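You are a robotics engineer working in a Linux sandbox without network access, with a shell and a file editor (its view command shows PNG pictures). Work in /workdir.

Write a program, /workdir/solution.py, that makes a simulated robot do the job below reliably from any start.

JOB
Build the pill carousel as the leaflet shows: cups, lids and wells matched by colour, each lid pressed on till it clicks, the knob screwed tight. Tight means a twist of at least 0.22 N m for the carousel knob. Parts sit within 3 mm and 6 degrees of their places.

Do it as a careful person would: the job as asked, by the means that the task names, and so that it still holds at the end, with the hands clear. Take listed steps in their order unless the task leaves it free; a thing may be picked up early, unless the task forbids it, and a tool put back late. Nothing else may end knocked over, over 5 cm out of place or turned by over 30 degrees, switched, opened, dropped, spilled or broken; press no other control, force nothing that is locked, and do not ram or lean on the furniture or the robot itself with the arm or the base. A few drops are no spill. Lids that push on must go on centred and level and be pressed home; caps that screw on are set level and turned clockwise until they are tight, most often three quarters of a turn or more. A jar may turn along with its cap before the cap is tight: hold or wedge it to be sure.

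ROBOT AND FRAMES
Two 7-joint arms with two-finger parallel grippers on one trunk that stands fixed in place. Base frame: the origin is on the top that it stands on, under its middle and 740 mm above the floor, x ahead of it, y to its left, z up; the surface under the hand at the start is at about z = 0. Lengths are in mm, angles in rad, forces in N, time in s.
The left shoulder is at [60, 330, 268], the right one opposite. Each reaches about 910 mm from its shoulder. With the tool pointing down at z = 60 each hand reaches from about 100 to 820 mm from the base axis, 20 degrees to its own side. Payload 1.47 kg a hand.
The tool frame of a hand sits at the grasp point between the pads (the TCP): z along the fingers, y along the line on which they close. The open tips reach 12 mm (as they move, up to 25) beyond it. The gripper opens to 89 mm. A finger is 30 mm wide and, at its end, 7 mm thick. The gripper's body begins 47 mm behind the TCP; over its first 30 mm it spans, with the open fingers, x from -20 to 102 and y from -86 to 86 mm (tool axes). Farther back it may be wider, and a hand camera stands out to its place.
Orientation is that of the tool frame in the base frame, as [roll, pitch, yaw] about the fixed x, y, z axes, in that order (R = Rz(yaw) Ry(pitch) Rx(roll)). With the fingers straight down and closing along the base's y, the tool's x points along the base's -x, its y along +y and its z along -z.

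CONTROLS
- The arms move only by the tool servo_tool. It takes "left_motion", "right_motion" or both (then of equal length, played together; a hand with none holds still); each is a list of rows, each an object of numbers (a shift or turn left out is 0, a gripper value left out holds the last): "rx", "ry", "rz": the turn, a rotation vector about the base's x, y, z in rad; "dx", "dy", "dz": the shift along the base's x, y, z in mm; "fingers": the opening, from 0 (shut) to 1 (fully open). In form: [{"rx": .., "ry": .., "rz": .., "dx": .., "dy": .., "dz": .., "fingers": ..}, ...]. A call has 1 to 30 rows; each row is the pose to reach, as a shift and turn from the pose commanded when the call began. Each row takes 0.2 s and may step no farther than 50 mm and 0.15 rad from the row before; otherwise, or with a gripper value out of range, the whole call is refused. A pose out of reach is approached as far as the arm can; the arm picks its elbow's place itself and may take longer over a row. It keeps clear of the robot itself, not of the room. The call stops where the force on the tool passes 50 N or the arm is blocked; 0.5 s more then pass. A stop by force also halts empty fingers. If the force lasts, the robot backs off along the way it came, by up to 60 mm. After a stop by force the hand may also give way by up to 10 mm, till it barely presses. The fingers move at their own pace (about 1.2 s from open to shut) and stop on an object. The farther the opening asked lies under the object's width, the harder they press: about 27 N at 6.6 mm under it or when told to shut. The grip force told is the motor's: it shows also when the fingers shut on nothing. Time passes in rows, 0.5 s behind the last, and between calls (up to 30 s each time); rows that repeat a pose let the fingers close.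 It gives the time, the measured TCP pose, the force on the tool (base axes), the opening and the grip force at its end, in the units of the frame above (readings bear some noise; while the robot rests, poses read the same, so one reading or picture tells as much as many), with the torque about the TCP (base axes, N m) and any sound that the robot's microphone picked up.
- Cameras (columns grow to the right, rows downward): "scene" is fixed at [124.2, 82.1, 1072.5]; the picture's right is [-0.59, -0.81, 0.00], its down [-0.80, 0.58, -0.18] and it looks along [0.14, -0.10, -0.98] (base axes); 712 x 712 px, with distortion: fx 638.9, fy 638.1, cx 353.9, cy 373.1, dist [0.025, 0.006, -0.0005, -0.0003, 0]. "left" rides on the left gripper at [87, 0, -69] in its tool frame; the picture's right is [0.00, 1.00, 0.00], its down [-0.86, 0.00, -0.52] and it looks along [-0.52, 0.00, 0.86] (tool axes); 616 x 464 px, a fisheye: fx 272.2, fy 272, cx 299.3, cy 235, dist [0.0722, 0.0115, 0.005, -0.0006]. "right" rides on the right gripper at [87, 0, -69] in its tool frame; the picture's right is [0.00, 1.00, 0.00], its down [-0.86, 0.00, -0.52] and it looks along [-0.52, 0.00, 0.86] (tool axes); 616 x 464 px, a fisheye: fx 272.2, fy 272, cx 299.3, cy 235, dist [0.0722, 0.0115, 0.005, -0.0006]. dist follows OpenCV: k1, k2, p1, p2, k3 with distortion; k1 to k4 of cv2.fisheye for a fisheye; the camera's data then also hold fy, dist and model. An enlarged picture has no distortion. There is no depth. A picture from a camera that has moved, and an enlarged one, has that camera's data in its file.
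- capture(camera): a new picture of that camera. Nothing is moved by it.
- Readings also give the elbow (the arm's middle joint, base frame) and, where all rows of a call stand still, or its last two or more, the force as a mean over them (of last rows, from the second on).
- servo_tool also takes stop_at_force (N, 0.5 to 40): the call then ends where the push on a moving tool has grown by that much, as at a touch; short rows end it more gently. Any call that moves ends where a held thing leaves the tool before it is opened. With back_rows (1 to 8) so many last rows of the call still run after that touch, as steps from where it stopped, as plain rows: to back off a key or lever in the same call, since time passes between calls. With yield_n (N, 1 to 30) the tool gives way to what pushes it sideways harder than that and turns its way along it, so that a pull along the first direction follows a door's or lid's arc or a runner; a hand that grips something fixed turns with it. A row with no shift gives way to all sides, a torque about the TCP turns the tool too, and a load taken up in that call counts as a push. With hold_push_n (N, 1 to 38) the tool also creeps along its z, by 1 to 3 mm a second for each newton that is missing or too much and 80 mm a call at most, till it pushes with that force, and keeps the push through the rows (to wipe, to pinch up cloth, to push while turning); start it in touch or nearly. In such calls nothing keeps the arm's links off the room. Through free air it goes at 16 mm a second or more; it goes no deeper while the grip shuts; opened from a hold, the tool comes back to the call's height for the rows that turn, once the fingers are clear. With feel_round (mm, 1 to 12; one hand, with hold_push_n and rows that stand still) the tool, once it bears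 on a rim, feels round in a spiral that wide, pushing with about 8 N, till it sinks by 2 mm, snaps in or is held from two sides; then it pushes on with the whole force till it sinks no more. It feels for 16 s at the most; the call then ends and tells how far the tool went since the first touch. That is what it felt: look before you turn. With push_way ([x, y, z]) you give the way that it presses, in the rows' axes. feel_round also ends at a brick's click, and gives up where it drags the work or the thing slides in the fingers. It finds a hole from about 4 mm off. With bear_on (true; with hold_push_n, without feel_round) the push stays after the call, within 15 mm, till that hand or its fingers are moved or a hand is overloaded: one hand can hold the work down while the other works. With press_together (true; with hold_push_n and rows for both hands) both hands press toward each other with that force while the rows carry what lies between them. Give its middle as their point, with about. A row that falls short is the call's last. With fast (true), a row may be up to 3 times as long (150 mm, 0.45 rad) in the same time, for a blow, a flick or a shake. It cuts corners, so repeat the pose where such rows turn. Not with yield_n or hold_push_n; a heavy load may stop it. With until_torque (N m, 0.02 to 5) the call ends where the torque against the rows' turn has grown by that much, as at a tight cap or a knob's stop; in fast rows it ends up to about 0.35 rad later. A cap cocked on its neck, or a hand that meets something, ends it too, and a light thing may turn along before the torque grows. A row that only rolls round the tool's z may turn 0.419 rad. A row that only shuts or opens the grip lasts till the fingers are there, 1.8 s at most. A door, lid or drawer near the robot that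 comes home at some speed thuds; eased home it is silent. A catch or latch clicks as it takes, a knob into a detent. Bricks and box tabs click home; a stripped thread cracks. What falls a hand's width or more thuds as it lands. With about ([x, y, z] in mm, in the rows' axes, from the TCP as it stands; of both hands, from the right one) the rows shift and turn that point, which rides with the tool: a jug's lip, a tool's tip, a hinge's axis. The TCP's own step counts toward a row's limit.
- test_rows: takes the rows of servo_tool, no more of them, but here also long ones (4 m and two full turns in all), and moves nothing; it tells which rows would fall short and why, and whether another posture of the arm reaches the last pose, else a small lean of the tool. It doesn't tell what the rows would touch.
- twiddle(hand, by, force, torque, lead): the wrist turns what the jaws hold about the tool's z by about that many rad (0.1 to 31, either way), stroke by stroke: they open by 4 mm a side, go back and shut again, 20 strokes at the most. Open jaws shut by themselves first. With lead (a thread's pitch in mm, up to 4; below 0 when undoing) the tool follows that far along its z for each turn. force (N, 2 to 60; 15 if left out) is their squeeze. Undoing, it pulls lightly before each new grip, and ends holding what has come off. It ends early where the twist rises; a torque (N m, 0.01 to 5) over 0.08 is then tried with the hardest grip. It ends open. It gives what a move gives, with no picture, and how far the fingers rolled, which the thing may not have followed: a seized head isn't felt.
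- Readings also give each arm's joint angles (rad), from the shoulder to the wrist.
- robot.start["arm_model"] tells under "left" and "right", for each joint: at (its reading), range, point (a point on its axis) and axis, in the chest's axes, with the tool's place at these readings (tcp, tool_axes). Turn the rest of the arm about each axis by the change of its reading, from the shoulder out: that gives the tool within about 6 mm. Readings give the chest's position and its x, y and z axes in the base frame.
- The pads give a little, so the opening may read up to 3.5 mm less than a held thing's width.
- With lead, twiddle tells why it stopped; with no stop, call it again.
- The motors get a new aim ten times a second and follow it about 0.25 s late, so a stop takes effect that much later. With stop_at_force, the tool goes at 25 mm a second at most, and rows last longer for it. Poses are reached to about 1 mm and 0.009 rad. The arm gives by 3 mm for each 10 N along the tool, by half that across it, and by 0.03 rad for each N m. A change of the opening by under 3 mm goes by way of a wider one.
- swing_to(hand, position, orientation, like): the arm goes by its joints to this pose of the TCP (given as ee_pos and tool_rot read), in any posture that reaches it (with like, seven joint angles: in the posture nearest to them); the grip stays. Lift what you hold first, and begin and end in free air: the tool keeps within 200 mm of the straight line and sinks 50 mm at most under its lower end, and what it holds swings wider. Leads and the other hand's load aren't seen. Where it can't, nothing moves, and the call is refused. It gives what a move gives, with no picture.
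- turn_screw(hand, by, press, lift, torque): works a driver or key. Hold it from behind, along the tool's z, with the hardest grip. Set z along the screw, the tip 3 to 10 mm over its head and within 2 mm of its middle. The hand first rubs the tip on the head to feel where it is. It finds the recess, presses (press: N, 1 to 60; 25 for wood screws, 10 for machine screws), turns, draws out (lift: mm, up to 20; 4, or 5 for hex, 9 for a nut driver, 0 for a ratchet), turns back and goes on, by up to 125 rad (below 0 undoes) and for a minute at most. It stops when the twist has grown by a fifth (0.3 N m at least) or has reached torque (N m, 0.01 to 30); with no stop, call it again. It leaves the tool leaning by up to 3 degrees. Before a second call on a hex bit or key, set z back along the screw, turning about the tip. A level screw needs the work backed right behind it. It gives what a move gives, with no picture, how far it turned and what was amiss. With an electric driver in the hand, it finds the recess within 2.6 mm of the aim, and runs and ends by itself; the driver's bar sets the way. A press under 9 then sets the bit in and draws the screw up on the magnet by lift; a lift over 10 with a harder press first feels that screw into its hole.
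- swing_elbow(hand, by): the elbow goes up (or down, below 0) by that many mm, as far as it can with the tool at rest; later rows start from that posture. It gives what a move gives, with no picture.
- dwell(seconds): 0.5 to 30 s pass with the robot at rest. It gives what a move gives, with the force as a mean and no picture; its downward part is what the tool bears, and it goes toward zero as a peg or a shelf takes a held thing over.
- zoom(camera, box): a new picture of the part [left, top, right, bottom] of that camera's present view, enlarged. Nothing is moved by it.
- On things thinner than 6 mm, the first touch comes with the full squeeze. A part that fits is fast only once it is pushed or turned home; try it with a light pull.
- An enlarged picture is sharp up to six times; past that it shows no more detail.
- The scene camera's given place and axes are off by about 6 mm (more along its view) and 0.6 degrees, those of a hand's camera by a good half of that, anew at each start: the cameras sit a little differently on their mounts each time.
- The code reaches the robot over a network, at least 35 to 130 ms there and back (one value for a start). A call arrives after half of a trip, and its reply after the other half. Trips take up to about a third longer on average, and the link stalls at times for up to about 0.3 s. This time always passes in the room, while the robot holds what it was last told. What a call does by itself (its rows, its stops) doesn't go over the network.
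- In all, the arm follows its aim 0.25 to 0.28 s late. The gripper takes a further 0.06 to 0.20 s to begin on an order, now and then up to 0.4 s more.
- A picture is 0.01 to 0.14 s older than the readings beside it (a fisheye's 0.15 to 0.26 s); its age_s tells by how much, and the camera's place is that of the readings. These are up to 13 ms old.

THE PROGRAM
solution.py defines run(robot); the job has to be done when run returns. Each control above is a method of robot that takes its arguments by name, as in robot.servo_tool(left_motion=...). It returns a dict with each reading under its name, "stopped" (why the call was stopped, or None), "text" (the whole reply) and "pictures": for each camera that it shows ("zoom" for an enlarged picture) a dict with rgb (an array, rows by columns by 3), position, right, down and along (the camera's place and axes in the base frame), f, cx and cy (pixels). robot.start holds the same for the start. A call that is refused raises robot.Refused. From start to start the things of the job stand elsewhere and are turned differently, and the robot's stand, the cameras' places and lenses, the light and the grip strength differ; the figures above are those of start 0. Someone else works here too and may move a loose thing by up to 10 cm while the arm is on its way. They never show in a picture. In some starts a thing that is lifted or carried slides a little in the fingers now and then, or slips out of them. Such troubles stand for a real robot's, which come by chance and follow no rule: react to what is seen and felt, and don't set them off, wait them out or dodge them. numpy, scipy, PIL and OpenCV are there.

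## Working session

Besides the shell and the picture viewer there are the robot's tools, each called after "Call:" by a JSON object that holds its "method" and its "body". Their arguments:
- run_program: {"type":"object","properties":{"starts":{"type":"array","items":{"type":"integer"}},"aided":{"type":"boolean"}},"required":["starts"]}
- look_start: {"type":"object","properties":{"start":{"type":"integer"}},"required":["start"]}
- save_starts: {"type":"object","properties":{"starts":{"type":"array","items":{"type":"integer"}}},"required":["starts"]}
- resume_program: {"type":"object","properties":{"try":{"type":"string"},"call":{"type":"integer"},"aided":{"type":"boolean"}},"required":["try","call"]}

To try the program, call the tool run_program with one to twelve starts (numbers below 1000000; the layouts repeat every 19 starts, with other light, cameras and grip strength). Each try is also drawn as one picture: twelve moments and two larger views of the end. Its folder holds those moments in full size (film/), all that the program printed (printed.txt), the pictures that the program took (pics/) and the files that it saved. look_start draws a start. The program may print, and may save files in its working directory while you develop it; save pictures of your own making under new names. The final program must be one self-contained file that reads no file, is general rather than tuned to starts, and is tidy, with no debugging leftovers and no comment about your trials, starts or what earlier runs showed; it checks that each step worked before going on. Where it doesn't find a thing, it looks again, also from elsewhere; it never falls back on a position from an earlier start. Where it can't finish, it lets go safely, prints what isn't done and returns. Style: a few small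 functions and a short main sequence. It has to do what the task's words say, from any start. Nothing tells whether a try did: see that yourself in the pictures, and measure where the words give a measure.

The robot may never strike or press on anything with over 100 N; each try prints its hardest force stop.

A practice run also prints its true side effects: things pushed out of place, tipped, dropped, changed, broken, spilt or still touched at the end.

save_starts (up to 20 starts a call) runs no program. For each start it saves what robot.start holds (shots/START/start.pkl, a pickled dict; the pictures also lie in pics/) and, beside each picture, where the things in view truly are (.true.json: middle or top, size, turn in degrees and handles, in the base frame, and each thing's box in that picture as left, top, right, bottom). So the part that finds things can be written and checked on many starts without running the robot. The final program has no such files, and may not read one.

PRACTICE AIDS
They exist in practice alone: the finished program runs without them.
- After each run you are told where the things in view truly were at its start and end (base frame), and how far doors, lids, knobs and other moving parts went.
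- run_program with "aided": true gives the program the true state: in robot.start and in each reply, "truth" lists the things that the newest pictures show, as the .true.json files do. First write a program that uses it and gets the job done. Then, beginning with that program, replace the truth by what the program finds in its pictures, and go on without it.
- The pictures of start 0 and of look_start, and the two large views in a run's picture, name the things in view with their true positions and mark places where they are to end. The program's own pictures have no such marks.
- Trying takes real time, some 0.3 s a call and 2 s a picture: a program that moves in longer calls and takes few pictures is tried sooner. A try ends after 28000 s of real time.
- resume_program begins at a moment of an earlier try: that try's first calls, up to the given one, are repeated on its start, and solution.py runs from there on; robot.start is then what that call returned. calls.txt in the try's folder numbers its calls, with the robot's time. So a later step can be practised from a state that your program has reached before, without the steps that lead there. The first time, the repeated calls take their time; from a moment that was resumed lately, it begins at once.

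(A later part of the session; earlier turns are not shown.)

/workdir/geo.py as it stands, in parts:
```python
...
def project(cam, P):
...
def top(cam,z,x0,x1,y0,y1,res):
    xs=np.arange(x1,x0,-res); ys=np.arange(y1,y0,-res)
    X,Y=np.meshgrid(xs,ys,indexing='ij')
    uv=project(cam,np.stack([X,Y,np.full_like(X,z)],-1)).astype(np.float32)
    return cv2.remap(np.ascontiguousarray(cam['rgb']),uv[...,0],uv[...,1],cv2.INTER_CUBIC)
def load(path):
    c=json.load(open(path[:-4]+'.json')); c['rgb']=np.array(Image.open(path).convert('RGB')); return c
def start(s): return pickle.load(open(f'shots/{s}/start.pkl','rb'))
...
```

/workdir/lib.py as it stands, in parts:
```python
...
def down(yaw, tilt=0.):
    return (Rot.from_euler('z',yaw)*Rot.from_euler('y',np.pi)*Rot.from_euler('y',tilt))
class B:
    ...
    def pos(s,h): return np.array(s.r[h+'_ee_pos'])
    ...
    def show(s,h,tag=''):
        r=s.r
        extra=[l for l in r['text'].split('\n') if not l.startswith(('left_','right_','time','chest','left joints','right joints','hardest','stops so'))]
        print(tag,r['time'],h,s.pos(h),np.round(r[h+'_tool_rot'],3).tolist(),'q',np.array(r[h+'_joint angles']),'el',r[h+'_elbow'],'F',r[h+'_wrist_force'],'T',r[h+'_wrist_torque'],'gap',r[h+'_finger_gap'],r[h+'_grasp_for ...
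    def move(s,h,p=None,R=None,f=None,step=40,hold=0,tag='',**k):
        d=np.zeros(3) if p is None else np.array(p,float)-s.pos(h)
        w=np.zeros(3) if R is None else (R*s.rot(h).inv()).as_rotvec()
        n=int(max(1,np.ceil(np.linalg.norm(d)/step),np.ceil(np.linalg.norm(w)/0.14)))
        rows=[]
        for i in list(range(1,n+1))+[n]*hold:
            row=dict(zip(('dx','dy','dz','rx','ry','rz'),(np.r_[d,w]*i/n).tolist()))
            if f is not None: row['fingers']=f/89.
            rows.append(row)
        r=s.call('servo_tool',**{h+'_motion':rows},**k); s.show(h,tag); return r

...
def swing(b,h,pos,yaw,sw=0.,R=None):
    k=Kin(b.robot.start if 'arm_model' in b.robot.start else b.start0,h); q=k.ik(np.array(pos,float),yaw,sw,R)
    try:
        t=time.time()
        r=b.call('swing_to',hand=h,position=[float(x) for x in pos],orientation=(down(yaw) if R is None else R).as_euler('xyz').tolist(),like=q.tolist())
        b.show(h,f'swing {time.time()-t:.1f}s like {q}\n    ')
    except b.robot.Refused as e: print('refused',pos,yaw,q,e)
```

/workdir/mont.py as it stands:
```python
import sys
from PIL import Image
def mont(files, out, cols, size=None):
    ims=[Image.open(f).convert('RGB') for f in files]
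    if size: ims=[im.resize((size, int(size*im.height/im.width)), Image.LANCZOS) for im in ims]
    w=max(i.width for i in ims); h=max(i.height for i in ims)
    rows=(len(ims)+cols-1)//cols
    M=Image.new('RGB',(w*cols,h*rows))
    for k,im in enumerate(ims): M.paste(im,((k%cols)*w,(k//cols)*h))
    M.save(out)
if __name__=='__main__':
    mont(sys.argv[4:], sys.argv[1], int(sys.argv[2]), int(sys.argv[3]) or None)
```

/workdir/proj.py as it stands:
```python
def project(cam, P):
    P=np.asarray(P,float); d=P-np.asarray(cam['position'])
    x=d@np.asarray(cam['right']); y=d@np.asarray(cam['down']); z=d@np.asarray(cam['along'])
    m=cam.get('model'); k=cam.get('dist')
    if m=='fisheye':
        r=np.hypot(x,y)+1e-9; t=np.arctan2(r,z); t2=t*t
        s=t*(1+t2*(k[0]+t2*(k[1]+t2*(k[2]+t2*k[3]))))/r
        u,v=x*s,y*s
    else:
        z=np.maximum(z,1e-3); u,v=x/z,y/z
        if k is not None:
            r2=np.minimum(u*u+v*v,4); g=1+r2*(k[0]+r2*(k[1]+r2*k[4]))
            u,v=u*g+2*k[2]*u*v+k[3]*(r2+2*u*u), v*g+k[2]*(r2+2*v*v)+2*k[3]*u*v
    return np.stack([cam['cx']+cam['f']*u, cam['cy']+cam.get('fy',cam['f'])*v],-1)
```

```bash
cd /workdir; d=$(ls -d runs/* | tail -1); cat $d/printed.txt | cut -c1-420; ls $d $d/pics | grep -v json | tr '\n' ' '
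```

```text
swing 1.7s like [-0.53 -0.73  0.3   2.65  0.21  1.2   1.19]
     4.8 right [ 330.1 -380.1  219.6] [3.14, 0.002, -1.576] q [-0.51 -0.72  0.28  2.65  0.2   1.2   1.2 ] el [-72.0, -241.1, 519.0] F [-0.2, -0.2, -0.2] T [-0.01, 0.02, -0.01] gap 88.9 0.1 []
swing 0.5s like [ 1.07 -0.1   0.    2.33 -0.    0.91 -2.07]
     6.0 left [258.9 -37.  170.1] [3.138, 0.002, -3.142] q [ 1.02 -0.1   0.06  2.33  0.    0.92 -2.07] el [70.7, 306.2, 565.5] F [1.1, 1.1, 0.7] T [-0.01, 0.0, 0.05] gap 88.6 0.1 []
 7.1 left [259.  -36.9 170. ] [3.141, 0.001, -3.141] q [ 1.02 -0.1   0.06  2.33  0.01  0.91 -2.07] el [69.5, 306.1, 564.8] F [0.7, -0.4, 0.1] T [0.0, 0.01, 0.01] gap 88.6 0.1 []
1.71 times; it has an f, cx and cy of its own [156, 44, 444, 332] {'position': array([172.3, -38. , 239.8]), 'right': array([0., 1., 0.]), 'down': array([ 0.85, -0.  ,  0.52]), 'along': array([ 0.52,  0.  , -0.85]), 'f': 466.6, 'cx': 306.0, 'cy': 419.3, 'age_s': 0.159, 'rgb': (616, 616, 3)}
swing 2.1s like [ 1.08 -0.1  -0.    2.33 -0.    0.91  2.64]
     13.2 left [259.2 -37.1 169.8] [3.141, 0.002, 1.572] q [ 1.   -0.1   0.07  2.33  0.01  0.91  2.64] el [69.5, 306.1, 564.8] F [-0.5, 0.0, 0.3] T [-0.03, 0.01, -0.01] gap 88.6 0.1 []
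 14.3 left [259.1 -37.1 169.8] [3.141, 0.002, 1.57] q [ 1.   -0.1   0.07  2.33  0.01  0.91  2.64] el [69.5, 306.1, 564.8] F [0.0, -1.1, -0.6] T [0.02, -0.01, -0.02] gap 88.6 0.1 []
1.70 times; it has an f, cx and cy of its own [154, 43, 443, 332] {'position': array([259.1,  48.7, 239.5]), 'right': array([ 1., -0.,  0.]), 'down': array([-0.  , -0.86,  0.52]), 'along': array([ 0.  , -0.52, -0.86]), 'f': 463.8, 'cx': 309.8, 'cy': 420.1, 'age_s': 0.176, 'rgb': (616, 616, 3)}
swing 0.9s like [ 1.08 -0.1  -0.    2.33 -0.    0.91  1.07]
     17.0 left [259.1 -37.2 170.1] [-3.14, 0.002, -0.006] q [ 1.03 -0.1   0.04  2.33  0.01  0.92  1.06] el [68.9, 309.9, 568.3] F [-0.1, 0.3, 0.1] T [0.0, -0.01, -0.04] gap 88.6 0.0 []
 18.1 left [259.  -37.1 170. ] [-3.14, 0.002, -0.004] q [ 1.03 -0.1   0.04  2.33  0.01  0.92  1.07] el [68.9, 309.9, 568.3] F [0.4, 0.8, 1.0] T [0.01, 0.0, 0.01] gap 88.6 0.0 []
1.72 times; it has an f, cx and cy of its own [154, 45, 442, 333] {'position': array([346.1, -38.5, 239.9]), 'right': array([-0., -1., -0.]), 'down': array([-0.86,  0.  ,  0.52]), 'along': array([-0.52,  0.  , -0.86]), 'f': 467.2, 'cx': 311.0, 'cy': 417.1, 'age_s': 0.186, 'rgb': (616, 616, 3)}
swing 0.9s like [ 1.07 -0.1   0.    2.33 -0.    0.91 -0.5 ]
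     20.8 left [258.7 -37.5 169.8] [-3.14, 0.002, -1.572] q [ 1.07 -0.1   0.    2.33 -0.    0.91 -0.49] el [71.2, 306.8, 563.6] F [0.8, -1.1, 0.3] T [-0.02, 0.0, -0.02] gap 88.6 0.1 []
 21.8 left [258.8 -37.5 169.8] [-3.14, 0.002, -1.57] q [ 1.07 -0.1   0.01  2.33 -0.    0.91 -0.49] el [71.2, 306.8, 563.6] F [-0.3, 0.3, -0.2] T [-0.02, 0.0, -0.01] gap 88.6 0.1 []
1.73 times; it has an f, cx and cy of its own [156, 46, 443, 334] {'position': array([ 258.8, -125.1,  239.5]), 'right': array([-1., -0., -0.]), 'down': array([-0.  ,  0.85,  0.52]), 'along': array([ 0.  ,  0.52, -0.85]), 'f': 470.0, 'cx': 307.4, 'cy': 415.1, 'age_s': 0.162, 'rgb': (616, 616, 3)}
swing 0.9s like [ 1.07 -0.04  0.    2.38 -0.    0.81 -2.07]
     24.5 left [259.  -37.1 134.9] [3.14, 0.0, -3.14] q [ 1.09 -0.04 -0.02  2.37 -0.    0.81 -2.06] el [80.0, 294.5, 563.7] F [-0.3, -0.7, 0.2] T [0.0, -0.02, -0.01] gap 88.6 0.0 []
1.42 times; it has an f, cx and cy of its own [133, 38, 467, 371] {'position': array([172.6, -38.5, 204.9]), 'right': array([-0.,  1.,  0.]), 'down': array([0.85, 0.  , 0.52]), 'along': array([ 0.52,  0.  , -0.85]), 'f': 386.1, 'cx': 306.2, 'cy': 374.6, 'age_s': 0.172, 'rgb': (616, 616, 3)}
5.60 times; it has an f, cx and cy of its own [247, 197, 354, 304] {'position': array([172.6, -38.5, 204.9]), 'right': array([-0.,  1.,  0.]), 'down': array([0.85, 0.  , 0.52]), 'along': array([ 0.52,  0.  , -0.85]), 'f': 1525.2, 'cx': 301.0, 'cy': 217.2, 'age_s': 0.185, 'rgb': (616, 616, 3)}
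5.98 times; it has an f, cx and cy of its own [258, 70, 343, 156] {'position': array([172.6, -38.5, 204.9]), 'right': array([-0.,  1.,  0.]), 'down': array([0.85, 0.  , 0.52]), 'along': array([ 0.52,  0.  , -0.85]), 'f': 1627.8, 'cx': 299.8, 'cy': 1099.4, 'age_s': 0.165, 'rgb': (616, 616, 3)}
swing 1.0s like [ 0.54 -0.21 -0.    2.51 -0.    0.85 -2.6 ]
     28.0 left [380.  136.4 149.5] [3.14, 0.002, -3.138] q [ 0.55 -0.21  0.    2.51 -0.    0.84 -2.59] el [51.6, 334.6, 568.1] F [0.3, -0.8, -0.2] T [-0.02, 0.0, -0.01] gap 88.6 0.1 []
 30.1 left [379.4 137.3  90.3] [-3.142, 0.002, -3.138] q [ 0.54 -0.08  0.    2.58 -0.    0.64 -2.59] el [84.7, 314.3, 565.1] F [-0.3, 0.3, 0.1] T [-0.02, -0.02, 0.0] gap 88.6 0.1 []
4.48 times; it has an f, cx and cy of its own [233, 172, 366, 305] {'position': array([292.7, 136.1, 159.9]), 'right': array([-0.,  1.,  0.]), 'down': array([0.85, 0.  , 0.52]), 'along': array([ 0.52,  0.  , -0.85]), 'f': 1219.1, 'cx': 307.0, 'cy': 290.9, 'age_s': 0.167, 'rgb': (616, 616, 3)}
 31.3 left [379.8 137.6 150.1] [3.141, 0.003, -3.138] q [ 0.54 -0.21  0.    2.51 -0.    0.84 -2.6 ] el [50.2, 334.8, 566.0] F [-0.3, 0.5, 0.0] T [0.0, 0.02, 0.01] gap 88.6 0.0 []
swing 0.8s like [ 0.98 -0.76  0.    2.9  -0.    1.   -2.16]
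     32.6 left [193.3 129.1 149.6] [3.141, 0.005, -3.138] q [ 0.99 -0.77 -0.01  2.91 -0.01  1.   -2.14] el [-29.6, 470.3, 516.3] F [0.6, -0.5, -0.3] T [0.0, 0.0, 0.02] gap 88.6 0.1 []
 34.0 left [194.8 128.8 100. ] [3.14, 0.002, -3.138] q [ 0.99 -0.63 -0.01  2.99 -0.01  0.78 -2.15] el [-12.4, 439.7, 535.1] F [-0.4, -0.4, 0.6] T [0.01, -0.01, 0.03] gap 88.6 0.0 []
4.59 times; it has an f, cx and cy of its own [235, 167, 365, 297] {'position': array([108. , 127.5, 169.8]), 'right': array([-0.,  1.,  0.]), 'down': array([0.85, 0.  , 0.52]), 'along': array([ 0.52,  0.  , -0.85]), 'f': 1250.0, 'cx': 304.2, 'cy': 322.6, 'age_s': 0.183, 'rgb': (616, 616, 3)}
 35.1 left [193.8 128.9 151.1] [-3.14, 0.003, -3.14] q [ 1.   -0.77 -0.01  2.9  -0.01  1.   -2.14] el [-27.4, 470.3, 515.6] F [0.5, -0.2, -0.3] T [0.02, 0.0, -0.01] gap 88.6 0.1 []
swing 0.9s like [ 0.19  0.21  0.    2.01 -0.    0.92 -2.96]
     37.0 left [560.4 236.2 149.7] [3.141, 0.0, 3.138] q [ 0.17  0.21  0.02  2.01 -0.01  0.92 -2.96] el [174.6, 308.2, 540.6] F [-0.6, 0.2, -1.2] T [-0.01, 0.01, 0.0] gap 88.6 0.0 []
 38.2 left [559.2 236.2 130.1] [3.14, 0.0, 3.14] q [ 0.17  0.24  0.02  2.04 -0.01  0.87 -2.95] el [181.1, 306.5, 542.1] F [0.0, 0.8, 0.8] T [0.02, 0.03, 0.01] gap 88.6 0.0 []
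1.74 times; it has an f, cx and cy of its own [154, 60, 445, 350] {'position': array([472.5, 235.2, 199.9]), 'right': array([0., 1., 0.]), 'down': array([ 0.85, -0.  ,  0.52]), 'along': array([ 0.52,  0.  , -0.85]), 'f': 472.3, 'cx': 307.3, 'cy': 379.7, 'age_s': 0.192, 'rgb': (616, 616, 3)}
 39.1 left [560.6 235.5 149.2] [3.14, 0.002, 3.14] q [ 0.17  0.22  0.02  2.01 -0.01  0.92 -2.95] el [172.4, 308.6, 541.8] F [0.1, -0.3, 0.6] T [0.01, -0.02, 0.0] gap 88.6 0.2 []
swing 0.9s like [ 0.09 -0.33  0.    2.61  0.    0.86 -1.48]
     41.5 left [399.6 300.  150.4] [-3.138, -0.003, -1.572] q [ 0.08 -0.33  0.    2.62  0.01  0.85 -1.49] el [14.2, 333.8, 557.7] F [-0.3, 0.2, -0.1] T [0.0, 0.01, 0.01] gap 88.6 0.0 []
 42.7 left [399.9 299.9 150.4] [-3.14, -0.003, -1.574] q [ 0.08 -0.33  0.    2.61  0.01  0.85 -1.49] el [13.2, 333.7, 560.3] F [-0.2, 0.3, -0.1] T [0.01, 0.01, -0.01] gap 88.6 0.1 []
1.90 times; it has an f, cx and cy of its own [32, 181, 406, 555] {'position': array([ 68.9, 794.5, 474.4]), 'right': array([-0.91, -0.42,  0.  ]), 'down': array([-0.16,  0.35, -0.92]), 'along': array([ 0.39, -0.84, -0.39]), 'f': 1761.8, 'cx': 611.6, 'cy': 365.4, 'age_s': 0.019, 'rgb': (712, 712, 3)}
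 44.7 left [399.9 299.9 150.4] [-3.14, -0.003, -1.574] q [ 0.08 -0.33  0.    2.61  0.01  0.85 -1.49] el [13.2, 333.7, 560.3] F [-0.3, -0.2, 0.3] T [0.03, 0.0, -0.02] gap 60.0 0.0 []
1.90 times; it has an f, cx and cy of its own [32, 181, 406, 555] {'position': array([ 68.9, 794.5, 474.4]), 'right': array([-0.91, -0.42,  0.  ]), 'down': array([-0.16,  0.35, -0.92]), 'along': array([ 0.39, -0.84, -0.39]), 'f': 1761.8, 'cx': 611.6, 'cy': 365.4, 'age_s': 0.045, 'rgb': (712, 712, 3)}
 46.5 left [399.9 299.9 150.4] [-3.14, -0.003, -1.574] q [ 0.08 -0.33  0.    2.61  0.01  0.85 -1.49] el [13.2, 333.7, 560.3] F [1.0, 0.0, -0.2] T [0.03, 0.03, -0.01] gap 41.1 0.0 []
1.90 times; it has an f, cx and cy of its own [32, 181, 406, 555] {'position': array([ 68.9, 794.5, 474.4]), 'right': array([-0.91, -0.42,  0.  ]), 'down': array([-0.16,  0.35, -0.92]), 'along': array([ 0.39, -0.84, -0.39]), 'f': 1761.8, 'cx': 611.6, 'cy': 365.4, 'age_s': 0.019, 'rgb': (712, 712, 3)}
 48.1 left [399.9 299.9 150.4] [-3.14, -0.003, -1.574] q [ 0.08 -0.33  0.    2.61  0.01  0.85 -1.49] el [13.2, 333.7, 560.3] F [0.5, -0.4, -0.4] T [0.01, -0.02, 0.01] gap 33.9 0.0 []
1.90 times; it has an f, cx and cy of its own [32, 181, 406, 555] {'position': array([ 68.9, 794.5, 474.4]), 'right': array([-0.91, -0.42,  0.  ]), 'down': array([-0.16,  0.35, -0.92]), 'along': array([ 0.39, -0.84, -0.39]), 'f': 1761.8, 'cx': 611.6, 'cy': 365.4, 'age_s': 0.049, 'rgb': (712, 712, 3)}
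 49.9 left [399.9 299.9 150.4] [-3.14, -0.003, -1.574] q [ 0.08 -0.33  0.    2.61  0.01  0.85 -1.49] el [13.2, 333.7, 560.3] F [-0.3, 0.0, -0.1] T [-0.01, 0.0, -0.03] gap 24.0 0.0 []
1.90 times; it has an f, cx and cy of its own [32, 181, 406, 555] {'position': array([ 68.9, 794.5, 474.4]), 'right': array([-0.91, -0.42,  0.  ]), 'down': array([-0.16,  0.35, -0.92]), 'along': array([ 0.39, -0.84, -0.39]), 'f': 1761.8, 'cx': 611.6, 'cy': 365.4, 'age_s': 0.022, 'rgb': (712, 712, 3)}
 51.8 left [399.9 299.9 150.4] [-3.14, -0.003, -1.574] q [ 0.08 -0.33  0.    2.61  0.01  0.85 -1.49] el [13.2, 333.7, 560.3] F [-0.3, -0.7, -0.2] T [0.01, -0.01, 0.04] gap 0.1 22.9 []
1.90 times; it has an f, cx and cy of its own [32, 181, 406, 555] {'position': array([ 68.9, 794.5, 474.4]), 'right': array([-0.91, -0.42,  0.  ]), 'down': array([-0.16,  0.35, -0.92]), 'along': array([ 0.39, -0.84, -0.39]), 'f': 1761.8, 'cx': 611.6, 'cy': 365.4, 'age_s': 0.029, 'rgb': (712, 712, 3)}
swing 1.0s like [ 0.09 -0.33 -0.    2.61 -0.    0.86 -3.05]
     54.5 left [400.1 299.8 150. ] [-3.14, 0.004, 3.138] q [ 0.11 -0.33 -0.02  2.61 -0.01  0.85 -3.05] el [16.7, 336.4, 561.3] F [0.5, -0.7, 0.1] T [-0.01, 0.0, 0.02] gap 0.1 23.1 []
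1.90 times; it has an f, cx and cy of its own [32, 181, 406, 555] {'position': array([ 68.9, 794.5, 474.4]), 'right': array([-0.91, -0.42,  0.  ]), 'down': array([-0.16,  0.35, -0.92]), 'along': array([ 0.39, -0.84, -0.39]), 'f': 1761.8, 'cx': 611.6, 'cy': 365.4, 'age_s': 0.017, 'rgb': (712, 712, 3)}
swing 1.9s like [ 0.09 -0.28  0.2   2.14  0.42  1.76  0.64]
     59.6 left [300.2 150.  299.8] [3.14, 0.6, 0.4] q [ 0.09 -0.28  0.2   2.14  0.42  1.76  0.64] el [27.6, 320.8, 563.7] F [0.9, -0.1, -0.6] T [-0.01, 0.0, -0.02] gap 0.1 22.5 []
runs/004_start10: calls.txt film film.png pics printed.txt shots10.pkl solution.py  runs/004_start10/pics: 000_left.png 000_right.png 000_scene.png 005_left.png 006_zoom.png 010_left.png 011_zoom.png 014_left.png 015_zoom.png 019_left.png 020_zoom.png 023_left.png 024_zoom.png 025_zoom.png 026_zoom.png 030_left.png 031_zoom.png 036_left.png 037_zoom.png 042_left.png 043_zoom.png 048_scene.png 049_zoom.png 050_left.png 052_scene.png 053_zoom.png 054_left.png 056_scene.png 057_zoom.png 058_left.png 060_scene.png 061_zoom.png 062_left.png 064_scene.png 065_zoom.png 066_left.png 068_scene.png 069_zoom.png 070_left.png 072_scene.png 073_zoom.png 077_left.png 
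```

```bash
cd /workdir; p=runs/004_start10/pics; python3 mont.py v/m.png 3 0 $p/{005_left,006_zoom,025_zoom,031_zoom,037_zoom,043_zoom}.png; python3 mont.py v/m2.png 3 600 $p/{049_zoom,057_zoom,069_zoom,073_zoom,062_left,077_left}.png
```

```text
(no output)
```

View /workdir/v/m.png

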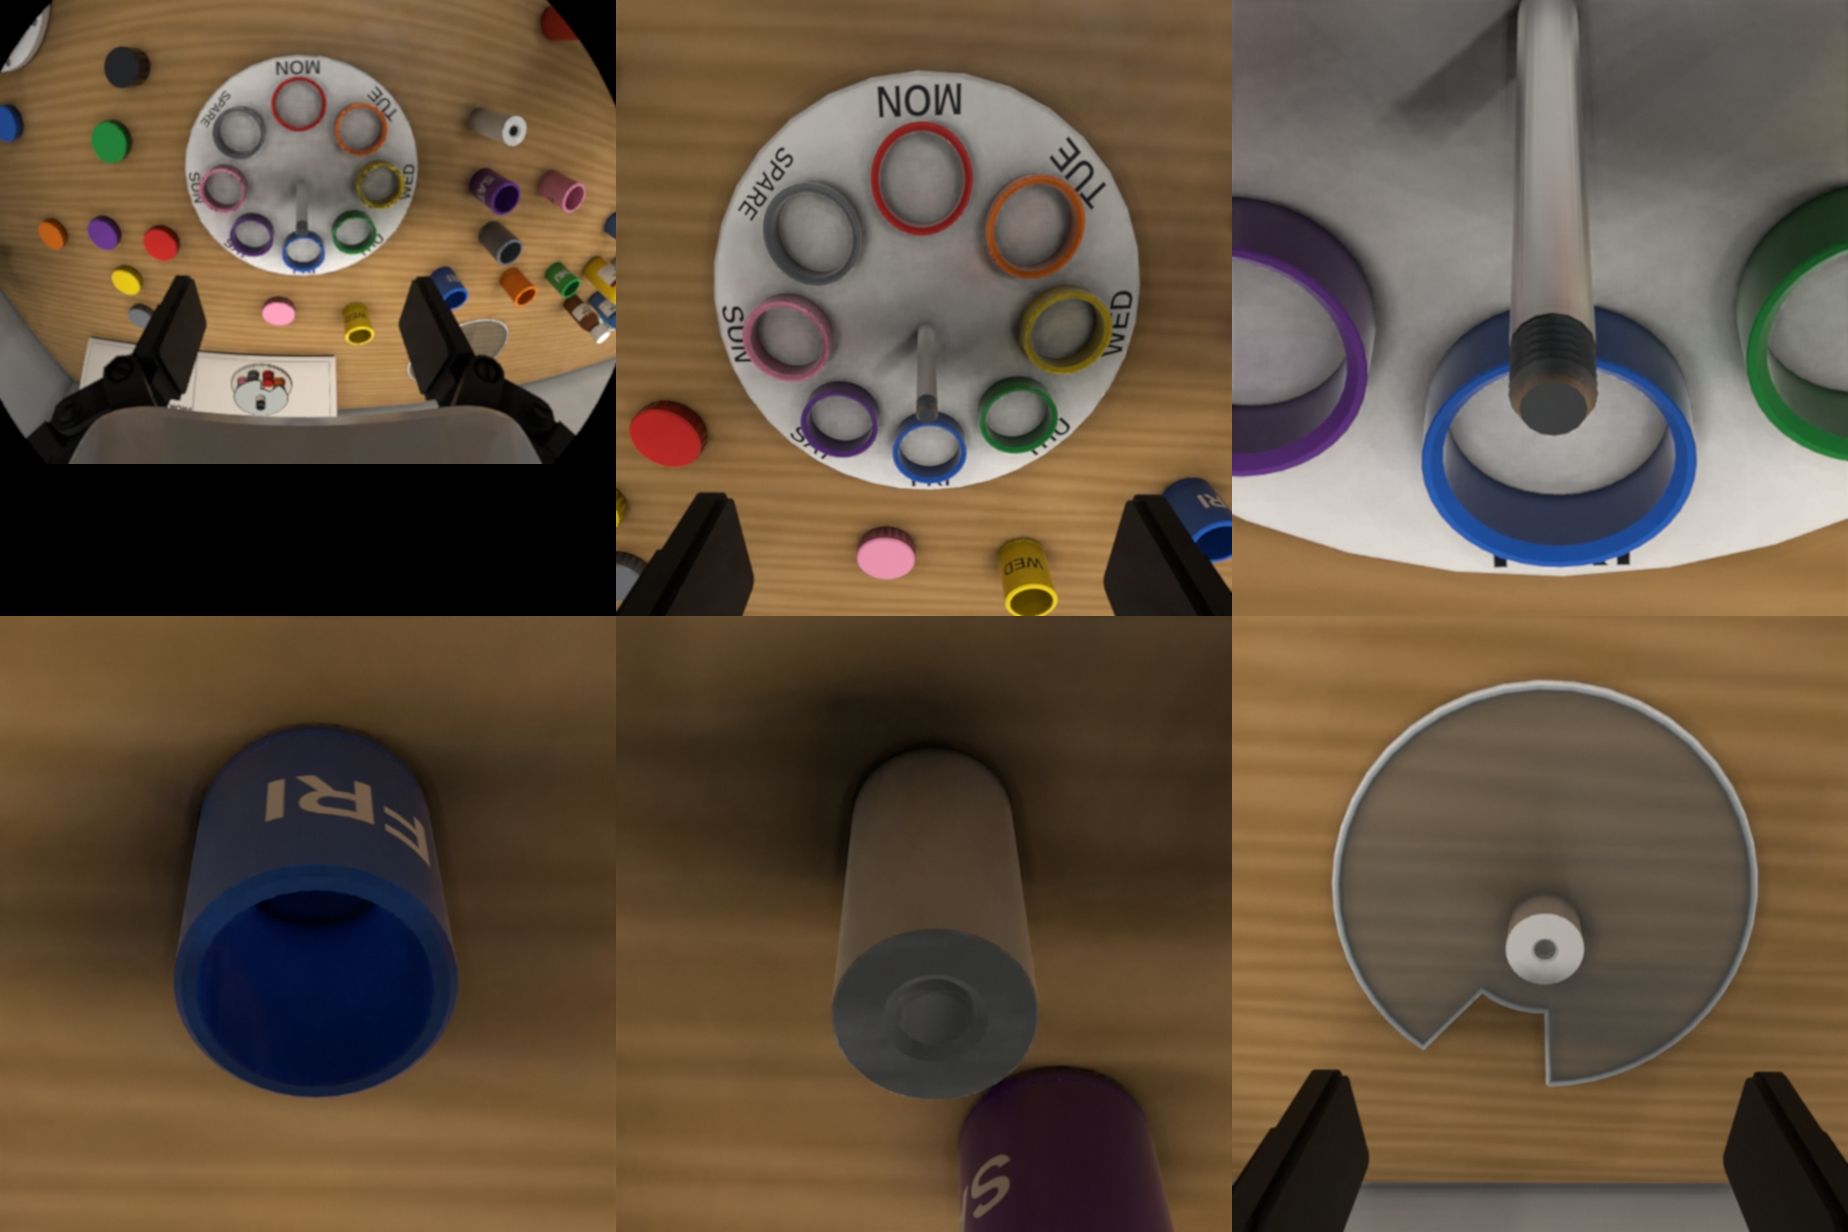

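View /workdir/v/m2.png

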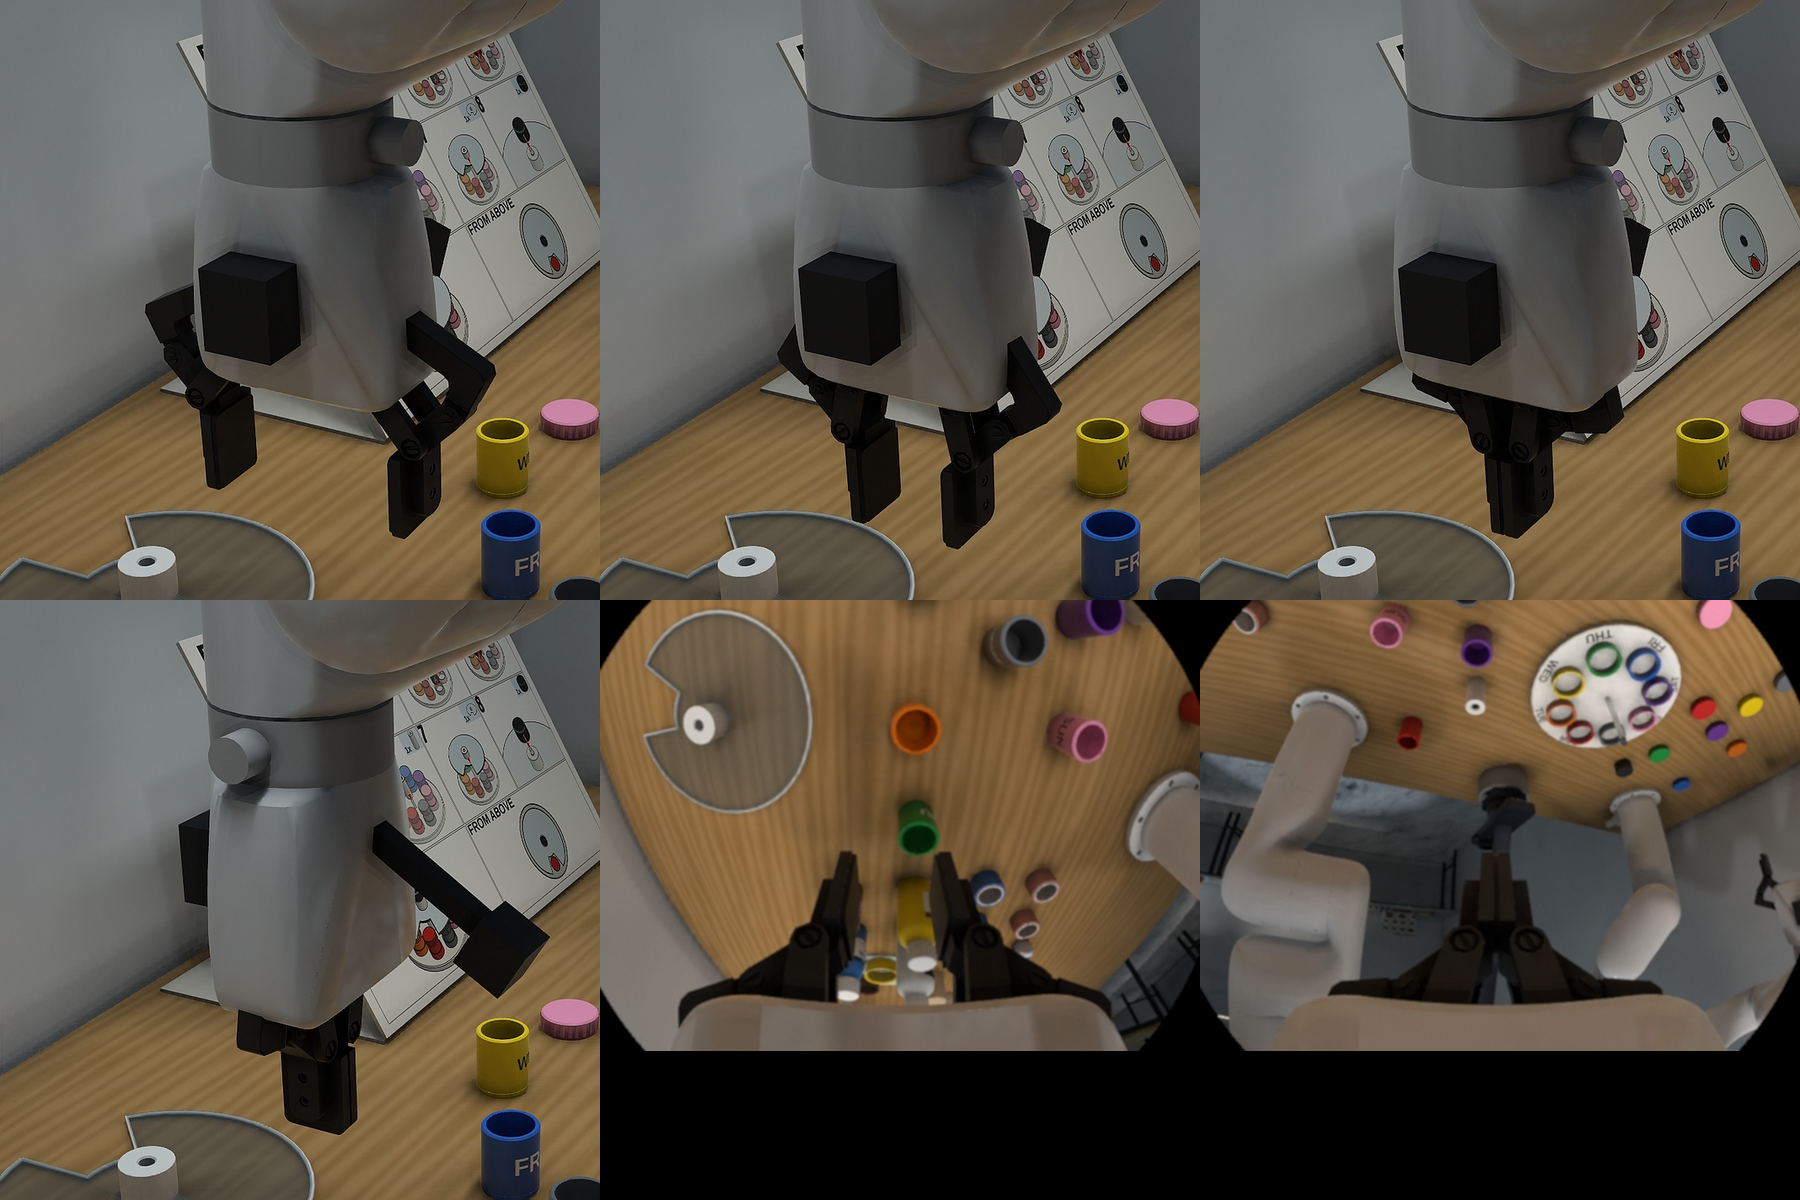

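```bash
cd /workdir; cat > fit0.py <<'EOF'
from geo import *
from scipy.spatial.transform import Rotation as Rot
from scipy.optimize import least_squares
from scipy.ndimage import map_coordinates
np.set_printoptions(precision=3, suppress=True, linewidth=200)
def corr(c,m):
    A=np.array([c['right'],c['down'],c['along']]).T
    B=A@Rot.from_rotvec(m[3:]*1e-3).as_matrix()
    return dict(c,position=c['position']+A@m[:3],right=B[:,0],down=B[:,1],along=B[:,2])
def circ(c,r,z,n=40):
    a=np.arange(n)*2*np.pi/n; N=np.c_[np.cos(a),np.sin(a),0*a]
    return np.r_[c[:2],z]+r*N,N
def stack(cams,cen,rs,z,n=120):
    pass
S=pickle.load(open('runs/004_start10/shots10.pkl','rb'))
Z=[s[4] for s in S if s[0]=='basez'][:5]
if __name__=='__main__':
    ims=[]
    for z in (8,20,24):
        ims.append(np.hstack([top(c,z,259-115,259+115,-37-115,-37+115,0.5) for c in Z[:4]]))
    Image.fromarray(np.vstack(ims)).save('v/m.png')
    def model(p):
        x,y,yaw,R,ro,zw,rd,zd=p
        out=[circ(np.array([x+R*np.cos(yaw+k*np.pi/4),y+R*np.sin(yaw+k*np.pi/4)]),ro,zw) for k in range(8)]+[circ(np.array([x,y]),rd,zd,80)]
        return np.vstack([o[0] for o in out]),np.vstack([o[1] for o in out])
    p=np.array([259,-37,np.radians(2),66,20.5,22,106,10]); m=np.zeros(6)
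    for w in (4,3,2,1.5,1,1,1):
        obs=[]
        P,N=model(p)
        for c in Z:
            cc=corr(c,m); t=np.linspace(-w,w,41)
            uv=project(cc,P[:,None]+t[None,:,None]*N[:,None])
            I=np.stack([map_coordinates(cv2.GaussianBlur(c['rgb'][...,k].astype(np.float32),(0,0),0.8),[uv[...,1],uv[...,0]],order=1) for k in range(3)],-1)
            G=np.linalg.norm(np.gradient(I,axis=1),axis=-1); k=G.argmax(1)
            n=project(cc,P+N*.1)-project(cc,P); T=project(cc,P+np.cross([0,0,1],N)*.1)-project(cc,P); nn=np.c_[T[:,1],-T[:,0]]; nn/=np.linalg.norm(nn,axis=1)[:,None]
            far=((P-cc['position'])*N).sum(1)>0
            ok=(k>0)&(k<40)&far
            obs.append((c,ok,uv[np.arange(len(k)),k],nn))
        def res(v):
            P,_=model(v[:8]); return np.concatenate([((project(corr(c,v[8:]),P)-u)*nn).sum(1)[ok] for c,ok,u,nn in obs]+[v[8:11]/30,v[11:]/50,[(v[7]-10)*3]])
        r=least_squares(res,np.r_[p,m],loss='soft_l1',f_scale=0.3); p,m=r.x[:8],r.x[8:]
        print(w,p,m,np.median(np.abs(r.fun)),len(r.fun))
EOF
python3 fit0.py
```

```text
4 [259.481 -37.529   0.235  65.741  19.388  28.581 107.043  10.004] [ -15.603    5.862    5.688   10.526   96.183 -174.413] 0.9612230764547443 1155
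3 [259.637 -37.872   0.063  67.685  20.72   25.237 106.735   9.996] [ -3.758   2.195   4.451   1.521  13.399 -28.469] 0.3428379050477237 1313
2 [259.641 -37.932   0.023  68.026  20.633  24.897 105.602   9.992] [-0.686  1.668  3.75  -0.633 -6.583  6.033] 0.2955974086592783 1336
1.5 [259.646 -37.94    0.002  68.076  20.653  25.018 105.657   9.992] [  1.097   1.836   3.462  -0.348 -17.645  23.882] 0.3231262474363843 1363
1 [259.646 -37.925   0.012  68.036  20.662  24.95  105.595   9.993] [  0.357   1.764   3.56   -0.547 -12.7    14.835] 0.29946836437502516 1326
1 [259.648 -37.921   0.003  68.035  20.658  24.914 105.577   9.992] [  1.122   1.686   3.573  -0.793 -17.55   23.224] 0.31066601258382986 1330
1 [259.646 -37.929   0.009  67.985  20.647  24.923 105.505   9.993] [  0.582   1.743   3.729  -0.515 -14.258  17.863] 0.3003100363773623 1319
```

```bash
cd /workdir; python3 - <<'EOF'
from fit0 import *
for tag,h,p,R,c in S:
    if h=='left' and not tag.endswith('z'):
        A=np.array([c['right'],c['down'],c['along']]).T
        print(tag[:6],p,np.round(Rot.from_matrix(R).as_euler('xyz')[2],2),R.T@(c['position']-p),Rot.from_matrix(R.T@A).as_euler('xyz')*1000, c['position']-p-R@[87,0,-69])
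for s in list(range(8))+[10]:
    st=start(s)
    for h in ('left','right'):
        c=st['pictures'][h]; p=np.array(st[h+'_ee_pos']); R=Rot.from_euler('xyz',st[h+'_tool_rot']).as_matrix()
        A=np.array([c['right'],c['down'],c['along']]).T
        print(s,h,R.T@(c['position']-p),Rot.from_matrix(R.T@A).as_euler('xyz')*1000)
EOF
```

```text
base [259.  -36.9 170. ] -3.14 [ 86.631  -1.007 -69.887] [-545.748   -0.17  1571.371] [ 0.369 -1.008  0.887]
base [259.1 -37.1 169.8] 1.57 [ 85.66   -0.027 -69.871] [-541.557    1.69  1570.83 ] [-0.028 -1.338  0.874]
base [259.  -37.1 170. ] -0.0 [ 86.965   0.94  -70.076] [-541.203   -1.182 1569.931] [-0.037 -0.942  1.074]
base [258.8 -37.5 169.8] -1.57 [ 87.46   -0.042 -69.875] [-543.803   -2.39  1571.401] [ 0.041 -0.462  0.874]
base [259.1 -37.2 135.2] -3.14 [ 86.365  -0.878 -69.874] [-544.615    0.672 1571.69 ] [ 0.637 -0.877  0.874]
blue p [379.4 137.3  90.3] -3.14 [ 86.564  -0.86  -69.774] [-544.7      1.73  1571.412] [ 0.437 -0.859  0.774]
spacer [194.8 128.8 100. ] -3.14 [ 86.664  -0.877 -69.975] [-544.477    0.342 1571.682] [ 0.337 -0.877  0.974]
carous [559.2 236.2 130.1] 3.14 [ 86.698  -1.027 -69.702] [-546.163    0.526 1571.192] [ 0.3   -1.029  0.7  ]
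grip [399.9 299.9 150.4] -1.57 [ 87.511   0.209 -69.838] [-544.508   -3.382 1571.405] [-0.212 -0.508  0.839]
grip [399.9 299.9 150.4] -1.57 [ 87.511   0.209 -69.838] [-544.508   -3.408 1571.313] [-0.212 -0.508  0.839]
grip [399.9 299.9 150.4] -1.57 [ 87.511   0.209 -69.838] [-544.509   -3.408 1571.363] [-0.212 -0.508  0.839]
grip [399.9 299.9 150.4] -1.57 [ 87.511   0.209 -69.838] [-544.509   -3.408 1571.363] [-0.212 -0.508  0.839]
grip [399.9 299.9 150.4] -1.57 [ 87.511   0.209 -69.838] [-544.509   -3.408 1571.363] [-0.212 -0.508  0.839]
grip [399.9 299.9 150.4] -1.57 [ 87.511   0.109 -69.838] [-544.508   -3.408 1571.313] [-0.112 -0.508  0.839]
mast [300.1 150.1 299.7] 0.4 [ 86.201   1.186 -69.513] [-541.314   -1.119 1571.853] [ 0.122 -1.235  0.876]
0 left [ 87.6    -0.664 -69.8  ] [-544.055   -0.175 1570.601]
0 right [ 85.8    -0.121 -69.8  ] [-543.919   -1.1   1571.846]
1 left [ 87.7    -0.381 -70.1  ] [-542.392    0.38  1568.978]
1 right [ 86.     -0.408 -69.7  ] [-542.615   -0.526 1570.679]
2 left [ 85.7    -0.607 -69.9  ] [-544.141    1.37  1570.645]
2 right [ 86.499   0.923 -69.8  ] [-544.416    1.226 1570.619]
3 left [ 86.399  -1.28  -69.799] [-543.747    0.121 1570.661]
3 right [ 86.299   0.91  -69.701] [-544.415    0.264 1571.923]
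4 left [ 85.621  -0.524 -69.844] [-541.751    0.6   1568.93 ]
4 right [ 86.7     0.723 -69.7  ] [-543.199    1.319 1569.695]
5 left [ 86.199  -0.91  -69.701] [-543.695   -1.253 1570.188]
5 right [ 86.4     0.407 -69.7  ] [-543.833   -0.16  1570.214]
6 left [ 86.501   1.007 -70.001] [-543.61     0.086 1570.509]
6 right [ 87.5     0.007 -69.8  ] [-543.695    0.112 1571.45 ]
7 left [ 87.6     0.093 -69.8  ] [-542.306    0.237 1572.064]
7 right [ 86.5    -0.693 -69.5  ] [-542.803    0.67  1572.328]
10 left [ 86.699  -1.01  -69.701] [-545.89     0.347 1571.089]
10 right [ 86.      0.137 -69.8  ] [-545.581    1.712 1571.536]
```

```bash
cd /workdir; python3 - <<'EOF'
from fit0 import *
c=S[0][4]
im=top(c,20.,60,260,-330,-130,0.5); g=im.astype(int).sum(-1); m=(g<130)
n,l,st,ce=cv2.connectedComponentsWithStats(m.astype(np.uint8))
for s,e in zip(st[1:],ce[1:]):
    if s[4]>500: print(s,260-e[1]*.5,-130-e[0]*.5)
EOF
python3 - <<'EOF'
import re
s=open('/workdir/lib.py').read()
s=s.replace("""print(tag,r['time'],h,s.pos(h),np.round(r[h+'_tool_rot'],3).tolist(),'q',np.array(r[h+'_joint angles']),'el',r[h+'_elbow'],'F'""","""if tag is not None: print(tag,r['time'],h[0],s.pos(h),'F'""")
s=s.replace("hold=0,tag=''","hold=0,tag=None").replace("b.show(h,f'swing {time.time()-t:.1f}s like {q}\\n    ')","pass")
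open('/workdir/lib.py','w').write(s)
EOF
cat > exp.py <<'EOF'
def shot(b,h,P,rad):
    c=b.robot.capture(camera=h)['pictures'][h]
    u=project(c,np.array(P,float)); s=c['f']*rad/np.linalg.norm(np.array(P)-c['position'])
    b.robot.zoom(camera=h,box=[int(u[0]-s),int(u[1]-s),int(u[0]+s),int(u[1]+s)])
def at(b,h,xy,z,yaw,**k): return b.move(h,[xy[0],xy[1],z],down(yaw),**k)
def pick(b,h,xy,z,yaw,w,top=160):
    swing(b,h,[xy[0],xy[1],top],yaw); at(b,h,xy,z+30,yaw,f=w+14,hold=3); at(b,h,xy,z,yaw,hold=1,step=10)
    b.move(h,f=0,tag='grip'); at(b,h,xy,top,yaw,tag='lifted')
def run(robot):
    b=B(robot)
    T={t['name']:np.array(t['centre']) for t in robot.start['truth']}
    c=np.array([259.4,-37.]); W=lambda k,r=68:c+r*np.array([np.cos(np.radians(182-45*k)),np.sin(np.radians(182-45*k))])
    swing(b,'right',[330,-380,220],np.pi/2,-0.2)
    h='left'; y=-np.pi/2
    swing(b,h,[480,130,120],y)
    for f in (89,41,0):
        at(b,h,[480,130],40,y,f=f,hold=5); at(b,h,[480,130],5,y,step=1.5,stop_at_force=2,tag=f'table {f}')
    at(b,h,[480,130],160,y)
    for nm,xy,z0 in (('disc',W(2,100),50),('rim',W(2,87),65),('post',c,140)):
        swing(b,h,[xy[0],xy[1],160],0); at(b,h,xy,z0,0,hold=2); at(b,h,xy,z0-28,0,step=1,stop_at_force=2,tag=nm); at(b,h,xy,160,0)
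    y=np.radians(2)
    pick(b,h,T['yellow pill cup'],45,y,34); shot(b,h,b.pos(h)-[0,0,15],45)
    swing(b,h,[*W(2),160],y); at(b,h,W(2),85,y,hold=2); shot(b,h,b.pos(h)-[0,0,35],60)
    at(b,h,W(2),48,y,step=2,stop_at_force=6,tag='cup down'); b.move(h,f=48,tag='open'); at(b,h,W(2),160,y)
    swing(b,h,[330,300,200],-np.pi/2)
    h='right'; y=np.radians(2)
    pick(b,h,T['yellow cup lid'],26.5,y,41); shot(b,h,b.pos(h)-[0,0,15],45)
    swing(b,h,[*W(2),160],y); at(b,h,W(2),95,y,hold=2); shot(b,h,b.pos(h)-[0,0,25],60)
    at(b,h,W(2),60,y,step=2,stop_at_force=4,tag='lid touch')
    for i in range(8):
        r=b.robot.servo_tool(right_motion=[{'dz':-1.5}]); b.r=r; b.show(h,'push')
    b.move(h,b.pos(h)+[0,0,0.1],tag='x')
    b.move(h,f=55,tag='open'); at(b,h,W(2),160,y); shot(b,h,[*W(2),40],40)
    swing(b,h,[330,-380,220],np.pi/2,-0.2)
EOF
cat lib.py proj.py exp.py > solution.py
```

```text
[109  79  38  63 781] 203.08514724711907 -190.61395646606914
[ 368  148   32   68 1410] 169.17659574468087 -321.73723404255315
[  51  194   86   65 4452] 147.5125786163522 -177.24528301886792
[    0   282   400   118 25988] 78.1839502847468 -233.66072802832076
```

Call:
{"method": "run_program", "body": {"starts": [10], "aided": true}}

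```text
start 10: the program ran to its end; ended at 112 s after 62 calls; force stops 0; side effects: none; picture: runs/005_start10/film.png
truly, at the start (base frame, mm): carousel base middle [259.0, -37.0, 50.0], turned -88.0 degrees; red pill cup middle [88.0, 197.0, 21.0], turned -87.0 degrees; orange pill cup middle [385.0, 248.0, 21.0], turned 138.0 degrees; yellow pill cup middle [434.0, 33.0, 21.0], turned -72.0 degrees; green pill cup middle [380.0, 335.0, 21.0], turned -54.0 degrees; blue pill cup middle [380.0, 137.0, 21.0], turned -107.0 degrees; purple pill cup middle [256.0, 151.0, 21.0], turned -9.0 degrees; pink pill cup middle [249.0, 247.0, 21.0], turned 78.0 degrees; grey pill cup middle [317.0, 184.0, 21.0], turned 106.0 degrees; spacer sleeve middle [194.0, 129.0, 26.0], turned -116.0 degrees; carousel cover middle [560.0, 236.0, 13.0], turned -43.0 degrees; red cup lid middle [329.0, -190.0, 7.0], turned -75.0 degrees; orange cup lid middle [318.0, -353.0, 7.0], turned -106.0 degrees; yellow cup lid middle [386.0, -258.0, 7.0], turned 173.0 degrees; green cup lid middle [214.0, -219.0, 7.0], turned -92.0 degrees; blue cup lid middle [175.0, -362.0, 7.0], turned -73.0 degrees
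truly, at the end (base frame, mm): carousel base middle [259.0, -37.0, 50.0], turned -88.0 degrees; red pill cup middle [88.0, 197.0, 21.0], turned -87.0 degrees; orange pill cup middle [385.0, 248.0, 21.0], turned 138.0 degrees; yellow pill cup middle [257.0, 31.0, 35.0], turned -72.0 degrees; green pill cup middle [380.0, 335.0, 21.0], turned -54.0 degrees; blue pill cup middle [380.0, 137.0, 21.0], turned -107.0 degrees; purple pill cup middle [256.0, 151.0, 21.0], turned -9.0 degrees; pink pill cup middle [249.0, 247.0, 21.0], turned 78.0 degrees; grey pill cup middle [317.0, 184.0, 21.0], turned 106.0 degrees; spacer sleeve middle [194.0, 129.0, 26.0], turned -116.0 degrees; carousel cover middle [560.0, 236.0, 13.0], turned -43.0 degrees; red cup lid middle [329.0, -190.0, 7.0], turned -75.0 degrees; orange cup lid middle [318.0, -353.0, 7.0], turned -106.0 degrees; yellow cup lid middle [257.0, 31.0, 53.0], turned 173.0 degrees; green cup lid middle [214.0, -219.0, 7.0], turned -92.0 degrees; blue cup lid middle [175.0, -362.0, 7.0], turned -73.0 degrees
ged by as much as was asked; the commanded pose now lies on the row's line, as far along as the tool got"]
rim 44.8 l [256.7  49.5  52.2] F [0.2, -0.3, -0.5] T [0.01, 0.0, 0.03] gap 0.0 18.7 ["stopped in row 14 (left hand): the force on the tool changed by as much as was asked; the commanded pose now lies on the row's line, as far along as the tool got"]
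post 52.7 l [259.9 -36.8 124.4] F [0.6, 0.2, -0.4] T [0.0, -0.04, 0.01] gap 0.0 18.3 ["stopped in row 19 (left hand): the force on the tool changed by as much as was asked; the commanded pose now lies on the row's line, as far along as the tool got"]
grip 60.9 l [435.   33.2  44.3] F [-0.4, -0.5, -0.2] T [-0.02, 0.01, -0.02] gap 32.8 27.8 []
lifted 62.0 l [433.4  33.3 159.6] F [-0.2, -0.6, -0.5] T [-0.01, -0.01, 0.03] gap 32.8 27.4 []
cup down 69.6 l [257.6  30.5  58.3] F [-0.9, 0.9, 0.3] T [0.03, 0.05, 0.01] gap 32.8 27.9 ["stopped in row 16 (left hand): the force on the tool changed by as much as was asked; the commanded pose now lies on the row's line, as far along as the tool got"]
open 71.5 l [256.   31.3  57.6] F [0.1, -0.3, 0.2] T [-0.02, 0.04, -0.04] gap 48.1 0.1 []
grip 88.3 r [ 386.4 -257.8   25.9] F [0.4, 0.0, 1.2] T [0.01, 0.0, 0.01] gap 39.8 27.6 []
lifted 89.7 r [ 385.9 -257.9  160.9] F [0.4, 0.8, 0.9] T [-0.01, 0.03, 0.0] gap 39.8 27.6 []
lid touch 97.3 r [257.3  31.7  79.4] F [-0.5, -0.1, 0.5] T [0.0, 0.01, 0.01] gap 39.8 26.8 ["stopped in row 11 (right hand): the force on the tool changed by as much as was asked; the commanded pose now lies on the row's line, as far along as the tool got"]
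push 98.1 r [256.3  31.3  78.3] F [0.0, 0.2, -0.1] T [-0.05, 0.03, 0.0] gap 39.8 27.4 []
push 98.9 r [256.2  31.7  76.8] F [0.2, 0.2, 0.1] T [0.0, -0.02, 0.04] gap 39.8 27.1 []
push 99.7 r [256.1  31.8  75.6] F [-0.2, 0.0, -0.6] T [-0.02, 0.01, 0.01] gap 39.8 27.1 []
push 100.5 r [256.4  31.9  73.4] F [-1.6, -0.3, 0.1] T [0.01, -0.02, 0.04] gap 39.8 26.7 []
push 101.2 r [256.4  31.8  72.6] F [0.4, -0.6, 1.9] T [0.0, 0.01, 0.01] gap 39.8 27.2 []
push 102.0 r [256.8  31.6  71.6] F [0.3, -2.2, 3.4] T [-0.06, 0.01, 0.02] gap 39.8 27.5 ['heard: snap']
push 102.8 r [257.   31.5  71.5] F [-1.2, -1.8, 4.9] T [-0.06, 0.04, 0.01] gap 39.8 26.8 []
push 103.5 r [257.1  31.8  71.4] F [-0.6, -5.2, 10.6] T [-0.18, 0.07, 0.03] gap 39.8 27.0 []
x 104.3 r [257.1  31.8  71.4] F [-1.5, -4.4, 10.5] T [-0.2, 0.03, 0.01] gap 39.8 27.3 []
open 105.9 r [257.   31.6  71.5] F [0.3, -0.2, 0.3] T [0.03, 0.01, -0.03] gap 55.2 0.1 []
```

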